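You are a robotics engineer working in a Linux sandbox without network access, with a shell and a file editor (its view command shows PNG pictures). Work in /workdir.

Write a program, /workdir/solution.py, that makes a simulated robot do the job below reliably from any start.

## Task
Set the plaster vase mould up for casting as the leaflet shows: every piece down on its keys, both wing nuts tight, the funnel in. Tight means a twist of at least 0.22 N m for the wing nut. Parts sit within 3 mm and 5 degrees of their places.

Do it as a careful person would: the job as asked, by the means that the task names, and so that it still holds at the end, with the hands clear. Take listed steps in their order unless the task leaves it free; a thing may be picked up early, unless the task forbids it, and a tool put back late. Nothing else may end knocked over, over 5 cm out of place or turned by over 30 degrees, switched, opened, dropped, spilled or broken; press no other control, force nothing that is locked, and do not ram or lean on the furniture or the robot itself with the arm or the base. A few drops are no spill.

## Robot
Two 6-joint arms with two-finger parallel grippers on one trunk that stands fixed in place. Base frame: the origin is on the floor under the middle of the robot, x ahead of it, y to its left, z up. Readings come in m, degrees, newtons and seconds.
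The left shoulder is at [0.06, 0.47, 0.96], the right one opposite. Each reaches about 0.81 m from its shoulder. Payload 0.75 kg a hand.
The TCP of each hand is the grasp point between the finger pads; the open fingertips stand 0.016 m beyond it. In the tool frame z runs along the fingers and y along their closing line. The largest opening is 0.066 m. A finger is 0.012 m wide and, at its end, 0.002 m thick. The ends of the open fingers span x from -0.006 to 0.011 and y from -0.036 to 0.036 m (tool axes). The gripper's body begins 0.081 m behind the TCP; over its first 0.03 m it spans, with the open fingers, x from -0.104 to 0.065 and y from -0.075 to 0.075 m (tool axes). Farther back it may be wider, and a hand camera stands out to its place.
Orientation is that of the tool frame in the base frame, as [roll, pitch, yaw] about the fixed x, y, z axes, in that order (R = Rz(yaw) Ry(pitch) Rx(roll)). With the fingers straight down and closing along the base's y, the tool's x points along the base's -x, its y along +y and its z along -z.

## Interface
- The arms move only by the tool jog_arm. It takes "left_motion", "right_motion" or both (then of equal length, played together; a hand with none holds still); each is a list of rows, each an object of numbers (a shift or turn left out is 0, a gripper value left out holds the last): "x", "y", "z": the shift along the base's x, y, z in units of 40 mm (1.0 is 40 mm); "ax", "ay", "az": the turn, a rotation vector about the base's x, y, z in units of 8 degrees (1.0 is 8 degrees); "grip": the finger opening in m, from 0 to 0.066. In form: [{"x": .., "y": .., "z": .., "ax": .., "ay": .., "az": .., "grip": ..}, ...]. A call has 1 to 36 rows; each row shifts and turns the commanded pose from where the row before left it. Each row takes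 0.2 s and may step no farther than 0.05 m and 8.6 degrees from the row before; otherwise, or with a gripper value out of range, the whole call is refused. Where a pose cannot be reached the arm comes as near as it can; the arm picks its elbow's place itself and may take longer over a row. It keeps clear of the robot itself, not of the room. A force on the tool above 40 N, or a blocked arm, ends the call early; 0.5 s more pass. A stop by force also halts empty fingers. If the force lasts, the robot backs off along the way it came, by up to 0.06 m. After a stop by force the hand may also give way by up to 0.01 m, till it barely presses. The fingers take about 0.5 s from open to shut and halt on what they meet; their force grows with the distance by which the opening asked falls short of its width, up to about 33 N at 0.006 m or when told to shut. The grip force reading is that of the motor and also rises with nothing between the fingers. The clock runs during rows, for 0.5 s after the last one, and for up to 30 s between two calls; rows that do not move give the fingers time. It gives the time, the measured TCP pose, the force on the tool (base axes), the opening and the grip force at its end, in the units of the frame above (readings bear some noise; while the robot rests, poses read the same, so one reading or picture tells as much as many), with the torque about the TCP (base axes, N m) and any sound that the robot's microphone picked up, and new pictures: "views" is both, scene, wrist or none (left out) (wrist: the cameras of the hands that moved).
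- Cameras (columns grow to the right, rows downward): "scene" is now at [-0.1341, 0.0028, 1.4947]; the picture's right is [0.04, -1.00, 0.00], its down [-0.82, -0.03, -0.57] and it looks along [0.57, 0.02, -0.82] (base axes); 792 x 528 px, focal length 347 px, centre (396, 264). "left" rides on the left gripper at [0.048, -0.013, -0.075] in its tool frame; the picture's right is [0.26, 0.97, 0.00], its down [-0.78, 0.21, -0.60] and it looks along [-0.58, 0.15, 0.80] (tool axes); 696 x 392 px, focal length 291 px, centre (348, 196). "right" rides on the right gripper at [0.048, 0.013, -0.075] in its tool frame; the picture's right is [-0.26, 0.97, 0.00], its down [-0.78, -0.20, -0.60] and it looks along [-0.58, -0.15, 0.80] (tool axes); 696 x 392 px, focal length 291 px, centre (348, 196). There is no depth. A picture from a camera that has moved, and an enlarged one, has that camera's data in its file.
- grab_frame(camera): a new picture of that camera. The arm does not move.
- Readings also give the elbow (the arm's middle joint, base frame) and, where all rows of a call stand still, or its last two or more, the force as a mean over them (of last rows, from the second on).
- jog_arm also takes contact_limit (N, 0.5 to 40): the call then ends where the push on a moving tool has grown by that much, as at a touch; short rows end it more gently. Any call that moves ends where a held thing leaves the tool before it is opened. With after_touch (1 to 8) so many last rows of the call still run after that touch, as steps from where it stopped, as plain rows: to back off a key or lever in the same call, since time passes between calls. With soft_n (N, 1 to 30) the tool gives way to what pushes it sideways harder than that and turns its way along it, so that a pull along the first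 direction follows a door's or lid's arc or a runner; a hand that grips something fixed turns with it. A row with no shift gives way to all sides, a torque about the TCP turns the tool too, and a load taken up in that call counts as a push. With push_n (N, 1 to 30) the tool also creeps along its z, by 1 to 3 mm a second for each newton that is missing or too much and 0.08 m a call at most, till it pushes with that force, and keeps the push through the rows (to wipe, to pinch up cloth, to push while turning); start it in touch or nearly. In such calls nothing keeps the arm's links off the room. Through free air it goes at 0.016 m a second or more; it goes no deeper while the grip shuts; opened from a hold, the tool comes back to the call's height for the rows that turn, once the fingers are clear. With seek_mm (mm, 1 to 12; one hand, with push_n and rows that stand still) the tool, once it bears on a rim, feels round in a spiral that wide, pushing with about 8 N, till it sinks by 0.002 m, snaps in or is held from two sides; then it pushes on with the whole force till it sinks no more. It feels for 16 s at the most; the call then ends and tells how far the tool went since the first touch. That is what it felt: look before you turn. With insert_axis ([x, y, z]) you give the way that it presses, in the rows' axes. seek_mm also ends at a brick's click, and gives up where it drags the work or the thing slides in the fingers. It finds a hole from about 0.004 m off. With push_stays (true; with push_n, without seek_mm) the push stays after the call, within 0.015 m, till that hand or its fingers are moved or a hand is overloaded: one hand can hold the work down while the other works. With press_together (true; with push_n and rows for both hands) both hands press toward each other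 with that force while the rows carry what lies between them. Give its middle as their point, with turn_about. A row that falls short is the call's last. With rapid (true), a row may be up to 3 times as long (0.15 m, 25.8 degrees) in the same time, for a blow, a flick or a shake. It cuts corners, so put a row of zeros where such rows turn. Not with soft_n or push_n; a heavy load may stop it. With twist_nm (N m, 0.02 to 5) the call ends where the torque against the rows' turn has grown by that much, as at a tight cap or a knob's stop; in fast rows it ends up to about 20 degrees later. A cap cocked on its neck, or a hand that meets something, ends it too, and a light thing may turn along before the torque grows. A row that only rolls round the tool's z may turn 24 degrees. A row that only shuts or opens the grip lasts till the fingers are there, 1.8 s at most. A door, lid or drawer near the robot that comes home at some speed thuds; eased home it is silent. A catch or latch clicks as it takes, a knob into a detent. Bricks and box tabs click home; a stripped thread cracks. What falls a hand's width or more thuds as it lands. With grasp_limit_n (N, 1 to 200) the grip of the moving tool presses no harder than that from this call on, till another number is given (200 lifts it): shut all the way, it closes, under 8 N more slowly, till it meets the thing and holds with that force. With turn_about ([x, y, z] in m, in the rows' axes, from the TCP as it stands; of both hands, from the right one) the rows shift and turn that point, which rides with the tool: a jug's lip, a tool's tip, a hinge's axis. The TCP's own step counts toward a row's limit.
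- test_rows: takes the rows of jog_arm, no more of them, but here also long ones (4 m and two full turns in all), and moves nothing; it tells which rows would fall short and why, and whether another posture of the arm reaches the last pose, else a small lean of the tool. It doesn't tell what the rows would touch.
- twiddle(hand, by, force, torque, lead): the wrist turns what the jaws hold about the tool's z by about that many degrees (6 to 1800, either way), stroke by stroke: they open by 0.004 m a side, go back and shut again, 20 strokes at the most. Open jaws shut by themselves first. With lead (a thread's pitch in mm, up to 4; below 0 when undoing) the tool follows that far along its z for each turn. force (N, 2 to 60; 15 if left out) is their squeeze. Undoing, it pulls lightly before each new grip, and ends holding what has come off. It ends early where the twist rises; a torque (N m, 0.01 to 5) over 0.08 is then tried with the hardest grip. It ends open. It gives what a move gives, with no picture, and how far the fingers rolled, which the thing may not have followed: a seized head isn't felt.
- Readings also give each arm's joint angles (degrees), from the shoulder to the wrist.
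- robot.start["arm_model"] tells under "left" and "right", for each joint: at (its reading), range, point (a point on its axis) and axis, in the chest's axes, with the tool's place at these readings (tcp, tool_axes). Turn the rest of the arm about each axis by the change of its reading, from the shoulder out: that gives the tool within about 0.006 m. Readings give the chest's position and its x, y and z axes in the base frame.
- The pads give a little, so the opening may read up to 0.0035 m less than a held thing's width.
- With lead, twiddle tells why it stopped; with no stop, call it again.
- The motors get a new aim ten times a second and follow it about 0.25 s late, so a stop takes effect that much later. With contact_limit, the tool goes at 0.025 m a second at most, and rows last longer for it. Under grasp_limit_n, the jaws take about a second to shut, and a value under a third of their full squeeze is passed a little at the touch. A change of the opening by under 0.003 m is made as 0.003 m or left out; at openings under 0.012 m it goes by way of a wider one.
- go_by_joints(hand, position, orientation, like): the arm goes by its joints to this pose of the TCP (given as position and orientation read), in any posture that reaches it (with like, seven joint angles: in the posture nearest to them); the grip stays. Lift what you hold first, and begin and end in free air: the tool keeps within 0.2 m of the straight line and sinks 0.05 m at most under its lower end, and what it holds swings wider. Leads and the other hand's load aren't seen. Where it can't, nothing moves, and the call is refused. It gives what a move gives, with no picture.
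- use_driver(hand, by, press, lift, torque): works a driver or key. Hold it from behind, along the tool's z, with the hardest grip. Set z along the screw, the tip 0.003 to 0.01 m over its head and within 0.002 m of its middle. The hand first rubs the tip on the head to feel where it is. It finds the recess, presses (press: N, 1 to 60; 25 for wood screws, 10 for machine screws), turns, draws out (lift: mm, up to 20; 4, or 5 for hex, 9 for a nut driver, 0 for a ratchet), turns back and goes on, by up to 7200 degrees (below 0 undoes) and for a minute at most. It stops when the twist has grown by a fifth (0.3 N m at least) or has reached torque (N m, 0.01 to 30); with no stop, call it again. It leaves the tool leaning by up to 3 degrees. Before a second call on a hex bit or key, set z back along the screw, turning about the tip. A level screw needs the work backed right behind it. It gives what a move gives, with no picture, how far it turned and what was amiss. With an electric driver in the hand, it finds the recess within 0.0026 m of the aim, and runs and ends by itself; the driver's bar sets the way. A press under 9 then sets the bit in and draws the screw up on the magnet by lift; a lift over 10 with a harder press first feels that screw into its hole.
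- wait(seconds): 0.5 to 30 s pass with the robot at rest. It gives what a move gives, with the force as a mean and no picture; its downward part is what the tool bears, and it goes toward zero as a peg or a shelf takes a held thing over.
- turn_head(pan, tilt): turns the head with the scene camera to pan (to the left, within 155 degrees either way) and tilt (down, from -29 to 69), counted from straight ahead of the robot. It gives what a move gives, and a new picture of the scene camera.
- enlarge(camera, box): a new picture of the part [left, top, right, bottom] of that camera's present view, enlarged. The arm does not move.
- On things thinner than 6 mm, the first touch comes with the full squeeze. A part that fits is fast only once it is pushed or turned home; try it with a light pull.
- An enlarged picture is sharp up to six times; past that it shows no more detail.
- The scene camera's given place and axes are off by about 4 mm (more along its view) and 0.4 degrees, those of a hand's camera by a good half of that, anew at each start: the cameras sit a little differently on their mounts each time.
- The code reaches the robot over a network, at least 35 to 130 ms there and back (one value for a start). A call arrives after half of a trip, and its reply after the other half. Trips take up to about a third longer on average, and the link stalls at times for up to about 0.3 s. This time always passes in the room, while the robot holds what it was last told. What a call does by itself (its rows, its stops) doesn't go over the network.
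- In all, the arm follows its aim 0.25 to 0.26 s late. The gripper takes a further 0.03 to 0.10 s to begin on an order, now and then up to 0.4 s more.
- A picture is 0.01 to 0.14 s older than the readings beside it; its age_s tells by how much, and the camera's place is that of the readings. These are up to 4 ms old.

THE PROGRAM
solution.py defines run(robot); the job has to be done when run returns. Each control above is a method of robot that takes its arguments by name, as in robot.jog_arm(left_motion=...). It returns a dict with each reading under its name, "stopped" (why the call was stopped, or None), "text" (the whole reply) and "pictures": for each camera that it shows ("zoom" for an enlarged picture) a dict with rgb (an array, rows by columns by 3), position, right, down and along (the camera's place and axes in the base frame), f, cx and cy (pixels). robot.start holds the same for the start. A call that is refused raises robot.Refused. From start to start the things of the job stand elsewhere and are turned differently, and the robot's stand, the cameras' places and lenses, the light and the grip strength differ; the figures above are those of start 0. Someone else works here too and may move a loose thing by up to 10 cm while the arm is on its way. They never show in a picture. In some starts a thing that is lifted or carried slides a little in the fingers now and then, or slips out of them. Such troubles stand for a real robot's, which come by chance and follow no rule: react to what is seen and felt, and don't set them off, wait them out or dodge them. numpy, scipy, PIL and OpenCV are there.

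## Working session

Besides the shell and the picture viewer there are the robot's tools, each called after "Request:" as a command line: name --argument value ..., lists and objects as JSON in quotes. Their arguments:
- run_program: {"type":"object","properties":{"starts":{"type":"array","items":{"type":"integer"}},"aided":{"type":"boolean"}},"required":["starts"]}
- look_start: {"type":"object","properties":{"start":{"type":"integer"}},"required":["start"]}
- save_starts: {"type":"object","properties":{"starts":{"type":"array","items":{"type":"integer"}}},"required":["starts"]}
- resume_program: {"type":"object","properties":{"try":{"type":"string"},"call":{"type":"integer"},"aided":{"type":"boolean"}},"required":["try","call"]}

Start 0 reads:
time_s: 0.0
left_position: [0.3758, 0.181, 0.9947]
left_orientation: [179.3, -0.7, 179.8]
left_ft_force: [0.1, -0.2, -0.4]
left_moment: [0.01, -0.01, 0.0]
left_width: 0.066
left_grasp_force: 0.0
left_joint angles: [42.5, 14.8, 0.0, 83.0, 0.0, 83.2, 42.2]
left_elbow: [0.1591, 0.3799, 1.2349]
right_position: [0.2646, -0.1155, 1.0828]
right_orientation: [-179.2, -0.4, -179.8]
right_ft_force: [-1.1, -1.4, -0.4]
right_moment: [0.06, 0.01, -0.03]
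right_width: 0.066
right_grasp_force: 0.0
right_joint angles: [60.0, 10.9, 0.0, 71.6, 0.0, 98.5, 59.7]
right_elbow: [0.118, -0.3699, 1.2432]
chest position: [0.0, 0.0001, 0.96]
chest axes: [[1.0, 0.0, 0.0], [0.0, 1.0, 0.0], [0.0, 0.0, 1.0]]
head pan, tilt: [2.2, 54.9]
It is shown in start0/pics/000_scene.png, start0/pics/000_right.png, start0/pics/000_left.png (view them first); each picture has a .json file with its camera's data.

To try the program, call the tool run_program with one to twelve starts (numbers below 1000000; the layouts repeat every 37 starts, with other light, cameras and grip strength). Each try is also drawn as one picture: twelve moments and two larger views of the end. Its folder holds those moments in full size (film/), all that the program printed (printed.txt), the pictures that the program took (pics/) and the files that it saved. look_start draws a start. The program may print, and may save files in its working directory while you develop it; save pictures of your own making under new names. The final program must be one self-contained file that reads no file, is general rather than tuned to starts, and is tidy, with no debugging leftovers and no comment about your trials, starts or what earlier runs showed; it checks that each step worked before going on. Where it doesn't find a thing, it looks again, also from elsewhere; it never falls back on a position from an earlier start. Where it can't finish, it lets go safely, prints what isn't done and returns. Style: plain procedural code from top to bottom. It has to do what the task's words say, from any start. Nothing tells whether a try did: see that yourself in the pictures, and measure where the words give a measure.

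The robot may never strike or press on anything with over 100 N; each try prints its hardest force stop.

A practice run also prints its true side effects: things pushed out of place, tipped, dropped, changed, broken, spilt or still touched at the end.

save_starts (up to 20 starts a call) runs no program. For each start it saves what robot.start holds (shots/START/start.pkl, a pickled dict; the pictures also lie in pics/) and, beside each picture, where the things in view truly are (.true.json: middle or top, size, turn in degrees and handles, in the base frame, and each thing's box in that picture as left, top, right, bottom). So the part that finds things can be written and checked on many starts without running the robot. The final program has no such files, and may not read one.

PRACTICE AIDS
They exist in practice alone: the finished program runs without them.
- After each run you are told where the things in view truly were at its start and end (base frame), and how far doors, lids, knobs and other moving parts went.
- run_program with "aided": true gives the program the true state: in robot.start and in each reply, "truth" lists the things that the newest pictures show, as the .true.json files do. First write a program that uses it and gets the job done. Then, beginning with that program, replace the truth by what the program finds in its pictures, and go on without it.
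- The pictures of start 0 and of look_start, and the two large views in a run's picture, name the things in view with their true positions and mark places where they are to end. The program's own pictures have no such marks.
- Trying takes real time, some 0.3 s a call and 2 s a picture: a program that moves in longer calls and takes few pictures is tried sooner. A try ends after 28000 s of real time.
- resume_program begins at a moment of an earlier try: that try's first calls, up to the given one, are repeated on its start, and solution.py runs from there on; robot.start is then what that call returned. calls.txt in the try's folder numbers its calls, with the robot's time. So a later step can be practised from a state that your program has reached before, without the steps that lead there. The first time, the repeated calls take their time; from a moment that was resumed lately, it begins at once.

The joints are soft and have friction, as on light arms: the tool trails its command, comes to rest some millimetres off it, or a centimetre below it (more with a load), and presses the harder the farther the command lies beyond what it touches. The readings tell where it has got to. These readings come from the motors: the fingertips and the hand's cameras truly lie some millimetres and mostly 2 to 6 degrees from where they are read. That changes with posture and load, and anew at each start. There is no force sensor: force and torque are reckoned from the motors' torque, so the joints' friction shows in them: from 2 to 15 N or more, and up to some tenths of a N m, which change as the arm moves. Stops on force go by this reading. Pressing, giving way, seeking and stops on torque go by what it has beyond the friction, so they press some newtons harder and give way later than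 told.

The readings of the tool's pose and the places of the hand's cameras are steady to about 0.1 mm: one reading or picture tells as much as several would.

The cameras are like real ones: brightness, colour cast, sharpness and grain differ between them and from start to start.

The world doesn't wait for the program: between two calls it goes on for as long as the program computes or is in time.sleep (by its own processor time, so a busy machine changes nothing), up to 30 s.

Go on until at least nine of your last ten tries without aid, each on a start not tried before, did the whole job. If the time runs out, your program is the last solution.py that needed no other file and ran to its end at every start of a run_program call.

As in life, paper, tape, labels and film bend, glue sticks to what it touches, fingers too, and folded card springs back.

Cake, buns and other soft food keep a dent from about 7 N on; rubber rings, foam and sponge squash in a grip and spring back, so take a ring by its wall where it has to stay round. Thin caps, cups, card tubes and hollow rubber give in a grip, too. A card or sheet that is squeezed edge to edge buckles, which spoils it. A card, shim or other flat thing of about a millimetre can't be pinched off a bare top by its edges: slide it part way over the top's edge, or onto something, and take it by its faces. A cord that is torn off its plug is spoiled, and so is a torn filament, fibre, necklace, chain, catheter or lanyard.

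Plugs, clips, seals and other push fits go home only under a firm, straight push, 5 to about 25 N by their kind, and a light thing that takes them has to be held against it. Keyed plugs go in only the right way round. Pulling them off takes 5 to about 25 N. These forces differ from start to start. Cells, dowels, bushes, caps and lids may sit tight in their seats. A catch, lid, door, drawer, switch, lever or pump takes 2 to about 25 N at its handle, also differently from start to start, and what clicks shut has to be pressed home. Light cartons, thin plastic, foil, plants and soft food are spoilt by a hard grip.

```bash
cd /workdir; ls -laR . | head -60; nproc; free -g; python3 -c "import cv2, scipy, numpy; print(cv2.__version__, scipy.__version__, numpy.__version__)"
```

```text
.:
total 16
drwxr-xr-x  4 agent agent 4096 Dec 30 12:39 .
drwxr-xr-x 22 root  root  4096 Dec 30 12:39 ..
drwxr-xr-x  2 agent agent 4096 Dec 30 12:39 pics
drwxr-xr-x  3 agent agent 4096 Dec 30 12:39 start0

./pics:
total 8
drwxr-xr-x 2 agent agent 4096 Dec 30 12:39 .
drwxr-xr-x 4 agent agent 4096 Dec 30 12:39 ..

./start0:
total 12
drwxr-xr-x 3 agent agent 4096 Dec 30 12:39 .
drwxr-xr-x 4 agent agent 4096 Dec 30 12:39 ..
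drwxr-xr-x 2 agent agent 4096 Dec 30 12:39 pics

./start0/pics:
total 1508
drwxr-xr-x 2 agent agent   4096 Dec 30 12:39 .
drwxr-xr-x 3 agent agent   4096 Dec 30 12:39 ..
-rw-r--r-- 1 agent agent    197 Jan  1  1970 000_left.json
-rw-r--r-- 1 agent agent 442272 Jan  1  1970 000_left.png
-rw-r--r-- 1 agent agent    200 Jan  1  1970 000_right.json
-rw-r--r-- 1 agent agent 419022 Jan  1  1970 000_right.png
-rw-r--r-- 1 agent agent    198 Jan  1  1970 000_scene.json
-rw-r--r-- 1 agent agent 655736 Jan  1  1970 000_scene.png
2
               total        used        free      shared  buff/cache   available
Mem:               3           0           3           0           0           3
Swap:              0           0           0
4.12.0 1.16.1 2.3.5
```

View /workdir/start0/pics/000_scene.png

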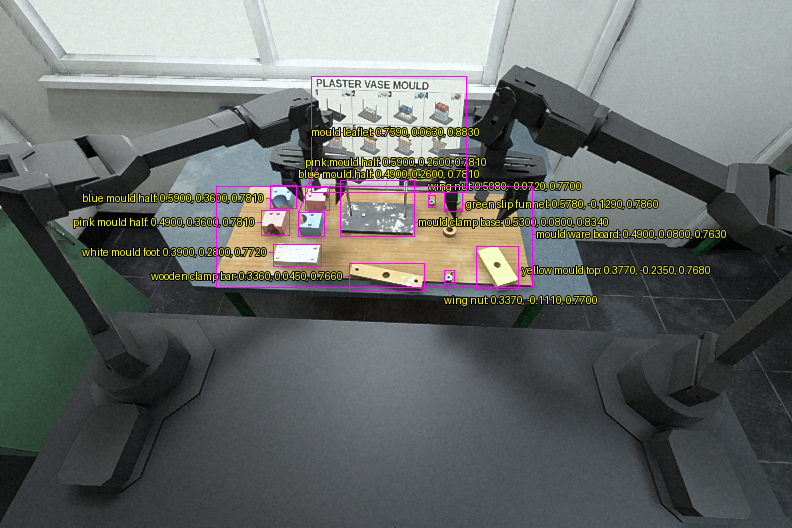

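View /workdir/start0/pics/000_right.png

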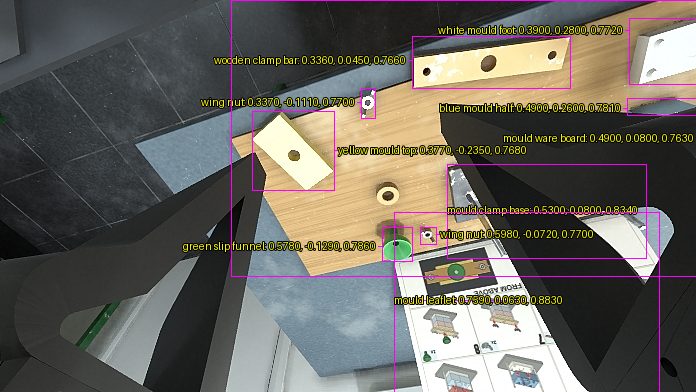

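View /workdir/start0/pics/000_left.png

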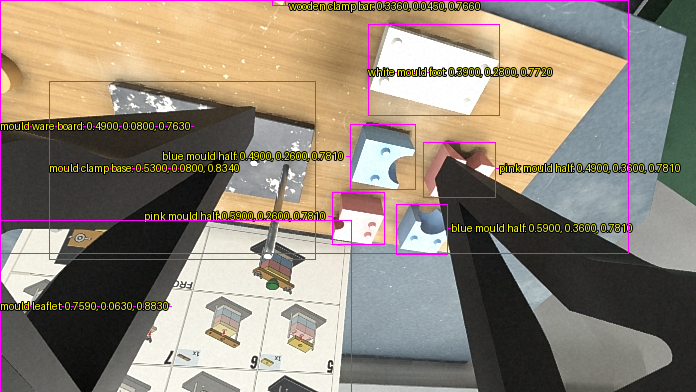

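```bash
cd /workdir; cat start0/pics/*.json; cat > solution.py <<'E'
import numpy as np, pickle
def run(robot):
    s=robot.start
    print({k:v for k,v in s.items() if k not in('pictures',)})
    up=[{'y':1.0,'x':-0.2}]*6
    up2=[{'y':-1.0}]*6
    r=robot.jog_arm(left_motion=up,right_motion=up2,views='both')
    print(r['text'])
    r=robot.enlarge(camera='scene',box=[300,70,480,190])
    print(r['text'])
    r=robot.enlarge(camera='scene',box=[305,72,395,132])
    r=robot.enlarge(camera='scene',box=[385,72,475,132])
    r=robot.enlarge(camera='scene',box=[305,125,395,185])
    r=robot.enlarge(camera='scene',box=[385,125,475,185])
    r=robot.enlarge(camera='scene',box=[230,170,380,270])
    r=robot.enlarge(camera='scene',box=[330,170,480,270])
    r=robot.enlarge(camera='scene',box=[340,190,530,300])
E
```

```text
{"position": [0.3284, 0.168, 1.0705], "right": [-0.2536, 0.9672, 0.0166], "down": [0.7832, 0.1953, 0.5902], "along": [0.5676, 0.1628, -0.8071], "f": 290.9, "cx": 348.0, "cy": 196.0, "age_s": 0.032}{"position": [0.2174, -0.1025, 1.1579], "right": [0.2516, 0.9678, -0.0135], "down": [0.781, -0.1948, 0.5933], "along": [0.5716, -0.1599, -0.8048], "f": 290.9, "cx": 348.0, "cy": 196.0, "age_s": 0.045}{"position": [-0.1341, 0.0028, 1.4947], "right": [0.0384, -0.9993, 0.0], "down": [-0.8177, -0.0314, -0.5748], "along": [0.5744, 0.022, -0.8183], "f": 346.6, "cx": 396.0, "cy": 264.0, "age_s": 0.043}
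```

Request:
run_program --starts '[0]' --aided true

```text
start 0: the program ran to its end; ended at 2 s after 9 calls; force stops 0; side effects: none; picture: runs/001_start0/film.png
truly, at the start (base frame, m): mould clamp base middle [0.53, 0.08, 0.834], turned -90.0 degrees; white mould foot middle [0.39, 0.28, 0.772], turned -90.0 degrees; blue mould half middle [0.49, 0.26, 0.781], turned -90.0 degrees; blue mould half middle [0.59, 0.36, 0.781], turned 0.0 degrees; pink mould half middle [0.59, 0.26, 0.781], turned 90.0 degrees; pink mould half middle [0.49, 0.36, 0.781], turned 0.0 degrees; yellow mould top middle [0.377, -0.235, 0.768], turned -159.0 degrees; wooden clamp bar middle [0.336, 0.045, 0.766], turned -101.0 degrees; green slip funnel middle [0.578, -0.129, 0.786], turned -4.0 degrees; wing nut middle [0.598, -0.072, 0.77], turned 29.0 degrees; wing nut middle [0.337, -0.111, 0.77], turned -37.0 degrees; mould ware board middle [0.49, 0.08, 0.763], turned -90.0 degrees; mould leaflet middle [0.759, 0.063, 0.883], turned -90.0 degrees
truly, at the end (base frame, m): mould clamp base middle [0.53, 0.08, 0.834], turned -90.0 degrees; white mould foot middle [0.39, 0.28, 0.772], turned -90.0 degrees; blue mould half middle [0.49, 0.26, 0.781], turned -90.0 degrees; blue mould half middle [0.59, 0.36, 0.781], turned 0.0 degrees; pink mould half middle [0.59, 0.26, 0.781], turned 90.0 degrees; pink mould half middle [0.49, 0.36, 0.781], turned 0.0 degrees; yellow mould top middle [0.377, -0.235, 0.768], turned -159.0 degrees; wooden clamp bar middle [0.336, 0.045, 0.766], turned -101.0 degrees; green slip funnel middle [0.578, -0.129, 0.786], turned -4.0 degrees; wing nut middle [0.598, -0.072, 0.77], turned 29.0 degrees; wing nut middle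 [0.337, -0.111, 0.77], turned -37.0 degrees; mould ware board middle [0.49, 0.08, 0.763], turned -90.0 degrees
name': 'mould leaflet', 'centre': [0.759, 0.063, 0.883], 'size': [0.42, 0.193, 0.265], 'yaw': -90.0, 'tilt': 0, 'foot_top_z': [0.75, 1.015]}], 'arm_model': {'left': {'at': [42.46, 14.76, 0.0, 82.99, 0.02, 83.25, 42.24], 'range': [[-175.0, 175.0], [-104.0, 70.0], [0.0, 0.0], [2.0, 178.0], [-175.0, 175.0], [-105.0, 126.0], [-175.0, 175.0]], 'point': [[0.06, 0.47, -0.048], [0.06, 0.47, 0.0], [0.06, 0.47, 0.0], [0.1589, 0.3795, 0.2749], [0.3051, 0.2457, 0.2479], [0.3782, 0.1788, 0.2344], [0.3768, 0.1801, 0.1297]], 'axis': [[0.0, 0.0, -1.0], [0.6751, 0.7378, 0.0], [0.0, 0.0, 0.0], [0.6751, 0.7378, 0.0], [-0.731, 0.6689, 0.1349], [0.675, 0.7378, -0.0003], [0.0131, -0.0116, 0.9998]], 'slides': [False, False, False, False, False, False, False], 'tcp': [0.3757, 0.1812, 0.0347], 'tool_axes': [[-0.9999, 0.0029, 0.0123], [0.0031, 0.9999, 0.0116], [-0.0123, 0.0116, -0.9999]]}, 'right': {'at': [60.0, 10.92, 0.0, 71.58, 0.01, 98.47, 59.73], 'range': [[-175.0, 175.0], [-104.0, 70.0], [0.0, 0.0], [2.0, 178.0], [-175.0, 175.0], [-105.0, 126.0], [-175.0, 175.0]], 'point': [[0.06, -0.47, -0.0481], [0.06, -0.47, 0.0], [0.06, -0.47, 0.0], [0.1176, -0.3702, 0.2833], [0.2168, -0.1984, 0.3094], [0.2663, -0.1126, 0.3225], [0.2654, -0.1141, 0.2178]], 'axis': [[0.0, 0.0, 1.0], [-0.8661, 0.4999, 0.0], [0.0, 0.0, 0.0], [-0.8661, 0.4999, 0.0], [0.4956, 0.8586, 0.1306], [-0.8661, 0.4999, 0.0001], [-0.0085, -0.0145, -0.9999]], 'slides': [False, False, False, False, False, False, False], 'tcp': [0.2647, -0.1155, 0.1228], 'tool_axes': [[-1.0, -0.0039, 0.0077], [-0.004, 0.9999, -0.0144], [-0.0077, -0.0145, -0.9999]]}}}
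time_s: 1.8
left_position: [0.33, 0.4191, 0.9984]
left_orientation: [179.9, -0.8, 179.9]
left_ft_force: [2.7, -0.5, 0.5]
left_moment: [-0.04, 0.01, -0.01]
left_width: 0.066
left_grasp_force: 0.1
left_joint angles: [10.6, -14.0, 0.0, 117.0, 0.1, 77.8, 10.5]
left_elbow: [0.0462, 0.473, 1.2662]
right_position: [0.2661, -0.354, 1.0862]
right_orientation: [-179.8, -0.3, -179.9]
right_ft_force: [2.8, 1.2, 0.9]
right_moment: [0.01, -0.11, 0.02]
right_width: 0.066
right_grasp_force: 0.0
right_joint angles: [29.4, -22.7, 0.0, 107.7, 0.0, 95.4, 29.2]
right_elbow: [0.0069, -0.4999, 1.2599]
left joints allow a turn about the tool's z of: [180.0, -160.0]
right joints allow a turn about the tool's z of: [140.0, -200.0]
chest position: [0.0, 0.0001, 0.96]
chest axes: [[1.0, 0.0, 0.0], [0.0, 1.0, 0.0], [0.0, 0.0, 1.0]]
head pan, tilt: [2.2, 54.9]
4.40 times; it has an f, cx and cy of its own
```

Request:
save_starts --starts '[0,1,2,3,4,5,6,7,8,9,10,11]'

```text
shots/0: start.pkl, pics/000_scene.true.json, pics/000_right.true.json, pics/000_left.true.json
shots/1: start.pkl, pics/000_scene.true.json, pics/000_right.true.json, pics/000_left.true.json
shots/2: start.pkl, pics/000_scene.true.json, pics/000_right.true.json, pics/000_left.true.json
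shots/3: start.pkl, pics/000_scene.true.json, pics/000_right.true.json, pics/000_left.true.json
shots/4: start.pkl, pics/000_scene.true.json, pics/000_right.true.json, pics/000_left.true.json
shots/5: start.pkl, pics/000_scene.true.json, pics/000_right.true.json, pics/000_left.true.json
shots/6: start.pkl, pics/000_scene.true.json, pics/000_right.true.json, pics/000_left.true.json
shots/7: start.pkl, pics/000_scene.true.json, pics/000_right.true.json, pics/000_left.true.json
shots/8: start.pkl, pics/000_scene.true.json, pics/000_right.true.json, pics/000_left.true.json
shots/9: start.pkl, pics/000_scene.true.json, pics/000_right.true.json, pics/000_left.true.json
shots/10: start.pkl, pics/000_scene.true.json, pics/000_right.true.json, pics/000_left.true.json
shots/11: start.pkl, pics/000_scene.true.json, pics/000_right.true.json, pics/000_left.true.json
```

```bash
cd /workdir; ls -R runs/001_start0 shots/0; cat runs/001_start0/printed.txt | head -c 5000; echo; cat shots/0/pics/000_scene.true.json; cat runs/001_start0/calls.txt
```

```text
runs/001_start0:
calls.txt
film
film.png
pics
printed.txt
solution.py

runs/001_start0/film:
00_0s.png
01_0s.png
02_0s.png
03_2s.png
04_2s.png
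05_2s.png
06_2s.png
07_2s.png
08_2s.png
09_2s.png
10_2s.png
11_2s.png

runs/001_start0/pics:
000_left.json
000_left.png
000_right.json
000_right.png
000_scene.json
000_scene.png
001_left.json
001_left.png
001_right.json
001_right.png
001_scene.json
001_scene.png
002_zoom.json
002_zoom.png
003_zoom.json
003_zoom.png
004_zoom.json
004_zoom.png
005_zoom.json
005_zoom.png
006_zoom.json
006_zoom.png
007_zoom.json
007_zoom.png
008_zoom.json
008_zoom.png
009_zoom.json
009_zoom.png

shots/0:
pics
start.pkl

shots/0/pics:
000_left.json
000_left.png
000_left.true.json
000_right.json
000_right.png
000_right.true.json
000_scene.json
000_scene.png
000_scene.true.json
{'stopped': None, 'text': 'time_s: 0.0\nleft_position: [0.3758, 0.181, 0.9947]\nleft_orientation: [179.3, -0.7, 179.8]\nleft_ft_force: [0.1, -0.2, -0.4]\nleft_moment: [0.01, -0.01, 0.0]\nleft_width: 0.066\nleft_grasp_force: 0.0\nleft_joint angles: [42.5, 14.8, 0.0, 83.0, 0.0, 83.2, 42.2]\nleft_elbow: [0.1591, 0.3799, 1.2349]\nright_position: [0.2646, -0.1155, 1.0828]\nright_orientation: [-179.2, -0.4, -179.8]\nright_ft_force: [-1.1, -1.4, -0.4]\nright_moment: [0.06, 0.01, -0.03]\nright_width: 0.066\nright_grasp_force: 0.0\nright_joint angles: [60.0, 10.9, 0.0, 71.6, 0.0, 98.5, 59.7]\nright_elbow: [0.118, -0.3699, 1.2432]\nchest position: [0.0, 0.0001, 0.96]\nchest axes: [[1.0, 0.0, 0.0], [0.0, 1.0, 0.0], [0.0, 0.0, 1.0]]\nhead pan, tilt: [2.2, 54.9]', 'time_s': 0.0, 'left_position': [0.3758, 0.181, 0.9947], 'left_orientation': [179.3, -0.7, 179.8], 'left_ft_force': [0.1, -0.2, -0.4], 'left_moment': [0.01, -0.01, 0.0], 'left_width': 0.066, 'left_grasp_force': 0.0, 'left_joint angles': [42.5, 14.8, 0.0, 83.0, 0.0, 83.2, 42.2], 'left_elbow': [0.1591, 0.3799, 1.2349], 'right_position': [0.2646, -0.1155, 1.0828], 'right_orientation':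 [-179.2, -0.4, -179.8], 'right_ft_force': [-1.1, -1.4, -0.4], 'right_moment': [0.06, 0.01, -0.03], 'right_width': 0.066, 'right_grasp_force': 0.0, 'right_joint angles': [60.0, 10.9, 0.0, 71.6, 0.0, 98.5, 59.7], 'right_elbow': [0.118, -0.3699, 1.2432], 'chest position': [0.0, 0.0001, 0.96], 'chest axes': [[1.0, 0.0, 0.0], [0.0, 1.0, 0.0], [0.0, 0.0, 1.0]], 'head pan, tilt': [2.2, 54.9], 'truth': [{'name': 'mould clamp base', 'centre': [0.53, 0.08, 0.834], 'size': [0.2, 0.11, 0.148], 'yaw': -90.0, 'tilt': 0, 'foot_top_z': [0.76, 0.908]}, {'name': 'white mould foot', 'centre': [0.39, 0.28, 0.772], 'size': [0.112, 0.056, 0.024], 'yaw': -90.0, 'tilt': 0, 'foot_top_z': [0.76, 0.783]}, {'name': 'blue mould half', 'centre': [0.49, 0.26, 0.781], 'size': [0.056, 0.056, 0.042], 'yaw': -90.0, 'tilt': 0, 'foot_top_z': [0.76, 0.801]}, {'name': 'blue mould half', 'centre': [0.59, 0.36, 0.781], 'size': [0.056, 0.056, 0.042], 'yaw': 0.0, 'tilt': 0, 'foot_top_z': [0.76, 0.801]}, {'name': 'pink mould half', 'centre': [0.59, 0.26, 0.781], 'size': [0.056, 0.056, 0.042], 'yaw': 90.0, 'tilt': 0, 'foot_top_z': [0.76, 0.801]}, {'name': 'pink mould half', 'centre': [0.49, 0.36, 0.781], 'size': [0.056, 0.056, 0.042], 'yaw': 0.0, 'tilt': 0, 'foot_top_z': [0.76, 0.801]}, {'name': 'yellow mould top', 'centre': [0.377, -0.235, 0.768], 'size': [0.112, 0.056, 0.016], 'yaw': -159.0, 'tilt': 0, 'foot_top_z': [0.76, 0.776]}, {'name': 'wooden clamp bar', 'centre': [0.336, 0.045, 0.766], 'size': [0.184, 0.036, 0.012], 'yaw': -101.0, 'tilt': 0, 'foot_top_z': [0.76, 0.772]}, {'name': 'green slip funnel', 'centre': [0.578, -0.129, 0.786], 'size': [0.05, 0.05, 0.052], 'yaw': -4.0, 'tilt': 0, 'foot_top_z': [0.76, 0.812]}, {'name': 'wing nut', 'centre': [0.598, -0.072, 0.77], 'size': [0.04, 0.018, 0.02], 'yaw': 29.0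, 'tilt': 0, 'foot_top_z': [0.76, 0.78]}, {'name': 'wing nut', 'centre': [0.337, -0.111, 0.77], 'size': [0.04, 0.018, 0.02], 'yaw': -37.0, 'tilt': 0, 'foot_top_z': [0.76, 0.78]}, {'name': 'mould ware board', 'centre': [0.49, 0.08, 0.763], 'size': [0.8, 0.32, 0.026], 'yaw': -90.0, 'tilt': 0, 'foot_top_z': [0.75, 0.776]}, {'name': 'mould leaflet', 'centre': [0.759, 0.063, 0.883], 'size': [0.42, 0.193, 0.265], 'yaw': -90.0, 'tilt': 0, 'foot_top_z': [0.75, 1.015]}], 'arm_model': {'left': {'at': [42.46, 14.76, 0.0, 82.99, 0.02, 83.25, 42.24], 'range': [[-175.0, 175.0], [-104.0, 70.0], [0.0, 0.0], [2.0, 178.0], [-175.0, 175.0], [-105.0, 126.0], [-175.0, 175.0]], 'point': [[0.06, 0.47, -0.048], [0.06, 0.47, 0.0], [0.06, 0.47, 0.0], [0.1589, 0.3795, 0.2749], [0.3051, 0.2457, 0.2479], [0.3782, 0.1788, 0.2344], [0.3768, 0.1801, 0.1297]], 'axis': [[0.0, 0.0, -1.0], [0.6751, 0.7378, 0.0], [0.0, 0.0, 0.0], [0.6751, 0.7378, 0.0], [-0.731, 0.6689, 0.1349], [0.675, 0.7378, -0.0003], [0.0131, -0.0116, 0.9998]], 'slides': [False, False, False, False, False, False, False], 'tcp': [0.3757, 0.1812, 0.0347], 'tool_axes': [[-0.9999, 0.0029, 0.0123], [0.0031, 0.9999, 0.0116], [-0.0123, 0.0116, -0.9999]]}, 'right': {'at': [60.0, 10.92, 0.0, 71.58, 0.01, 98.47, 59.73], 'range': [[-175.0, 175.0], [-104.0, 70.0], [0.0, 0.0], [2.0, 178.0], [-175.0, 175.0], [-105.0, 126.0], [-175.0, 175.0]], 'point': [[0.06, -0.47, -0.0481], [0.06, -0.47, 0.0], [0.06, -0.47, 0.0], [0.1176, -0.3702, 0.2833], [0.2168, -0.1984, 0.3094], [0.2663, -0.1126, 0.3225], [0.2654, -0.1141, 0.2178]], 'axis': [[0.0, 0.0, 1.0], [-0.8661, 0.4999, 0.0], [0.0, 0.0, 0.0], [-0.8661, 0.4999, 0.0], [0.4956, 0.8586, 0.1306], [-0.8661, 0.4999, 0.0001], [-0.0085, -0.0145, -0.9999]], 'slides': [False, False, False, False, False, False, False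], 'tcp': [0.2647, -0.1155, 0.1228], 'tool_axes': [[-1.0, -0.0039, 0.0077], [-0.004, 0.9999, -0.0144], [-0.0077, -0.0145, -0.9999]]}}}
time_s: 1.8
left_position: [0.33, 0.4191, 0.9984]
left_orientation: [179.9, -0.8, 179.9]
left_ft_force: [2.7, -0.5,
{"time_s": 0.0, "things": [{"name": "mould clamp base", "centre": [0.53, 0.08, 0.834], "size": [0.2, 0.11, 0.148], "yaw": -90.0, "tilt": 0, "foot_top_z": [0.76, 0.908], "box": [340, 180, 414, 236]}, {"name": "white mould foot", "centre": [0.39, 0.28, 0.772], "size": [0.112, 0.056, 0.024], "yaw": -90.0, "tilt": 0, "foot_top_z": [0.76, 0.783], "box": [273, 244, 321, 266]}, {"name": "blue mould half", "centre": [0.49, 0.26, 0.781], "size": [0.056, 0.056, 0.042], "yaw": -90.0, "tilt": 0, "foot_top_z": [0.76, 0.801], "box": [298, 212, 324, 236]}, {"name": "blue mould half", "centre": [0.59, 0.36, 0.781], "size": [0.056, 0.056, 0.042], "yaw": 0.0, "tilt": 0, "foot_top_z": [0.76, 0.801], "box": [270, 185, 296, 208]}, {"name": "pink mould half", "centre": [0.59, 0.26, 0.781], "size": [0.056, 0.056, 0.042], "yaw": 90.0, "tilt": 0, "foot_top_z": [0.76, 0.801], "box": [305, 187, 329, 210]}, {"name": "pink mould half", "centre": [0.49, 0.36, 0.781], "size": [0.056, 0.056, 0.042], "yaw": 0.0, "tilt": 0, "foot_top_z": [0.76, 0.801], "box": [261, 210, 289, 235]}, {"name": "yellow mould top", "centre": [0.377, -0.235, 0.768], "size": [0.112, 0.056, 0.016], "yaw": -159.0, "tilt": 0, "foot_top_z": [0.76, 0.776], "box": [476, 246, 518, 289]}, {"name": "wooden clamp bar", "centre": [0.336, 0.045, 0.766], "size": [0.184, 0.036, 0.012], "yaw": -101.0, "tilt": 0, "foot_top_z": [0.76, 0.772], "box": [349, 263, 424, 291]}, {"name": "green slip funnel", "centre": [0.578, -0.129, 0.786], "size": [0.05, 0.05, 0.052], "yaw": -4.0, "tilt": 0, "foot_top_z":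 [0.76, 0.812], "box": [444, 192, 462, 211]}, {"name": "wing nut", "centre": [0.598, -0.072, 0.77], "size": [0.04, 0.018, 0.02], "yaw": 29.0, "tilt": 0, "foot_top_z": [0.76, 0.78], "box": [428, 195, 435, 207]}, {"name": "wing nut", "centre": [0.337, -0.111, 0.77], "size": [0.04, 0.018, 0.02], "yaw": -37.0, "tilt": 0, "foot_top_z": [0.76, 0.78], "box": [444, 270, 454, 283]}, {"name": "mould ware board", "centre": [0.49, 0.08, 0.763], "size": [0.8, 0.32, 0.026], "yaw": -90.0, "tilt": 0, "foot_top_z": [0.75, 0.776], "box": [216, 186, 532, 287]}, {"name": "mould leaflet", "centre": [0.759, 0.063, 0.883], "size": [0.42, 0.193, 0.265], "yaw": -90.0, "tilt": 0, "foot_top_z": [0.75, 1.015], "box": [311, 76, 466, 192]}]}1 1.8 s jog_arm
2 1.9 s enlarge
3 1.9 s enlarge
4 2.0 s enlarge
5 2.1 s enlarge
6 2.2 s enlarge
7 2.3 s enlarge
8 2.3 s enlarge
9 2.4 s enlarge
```

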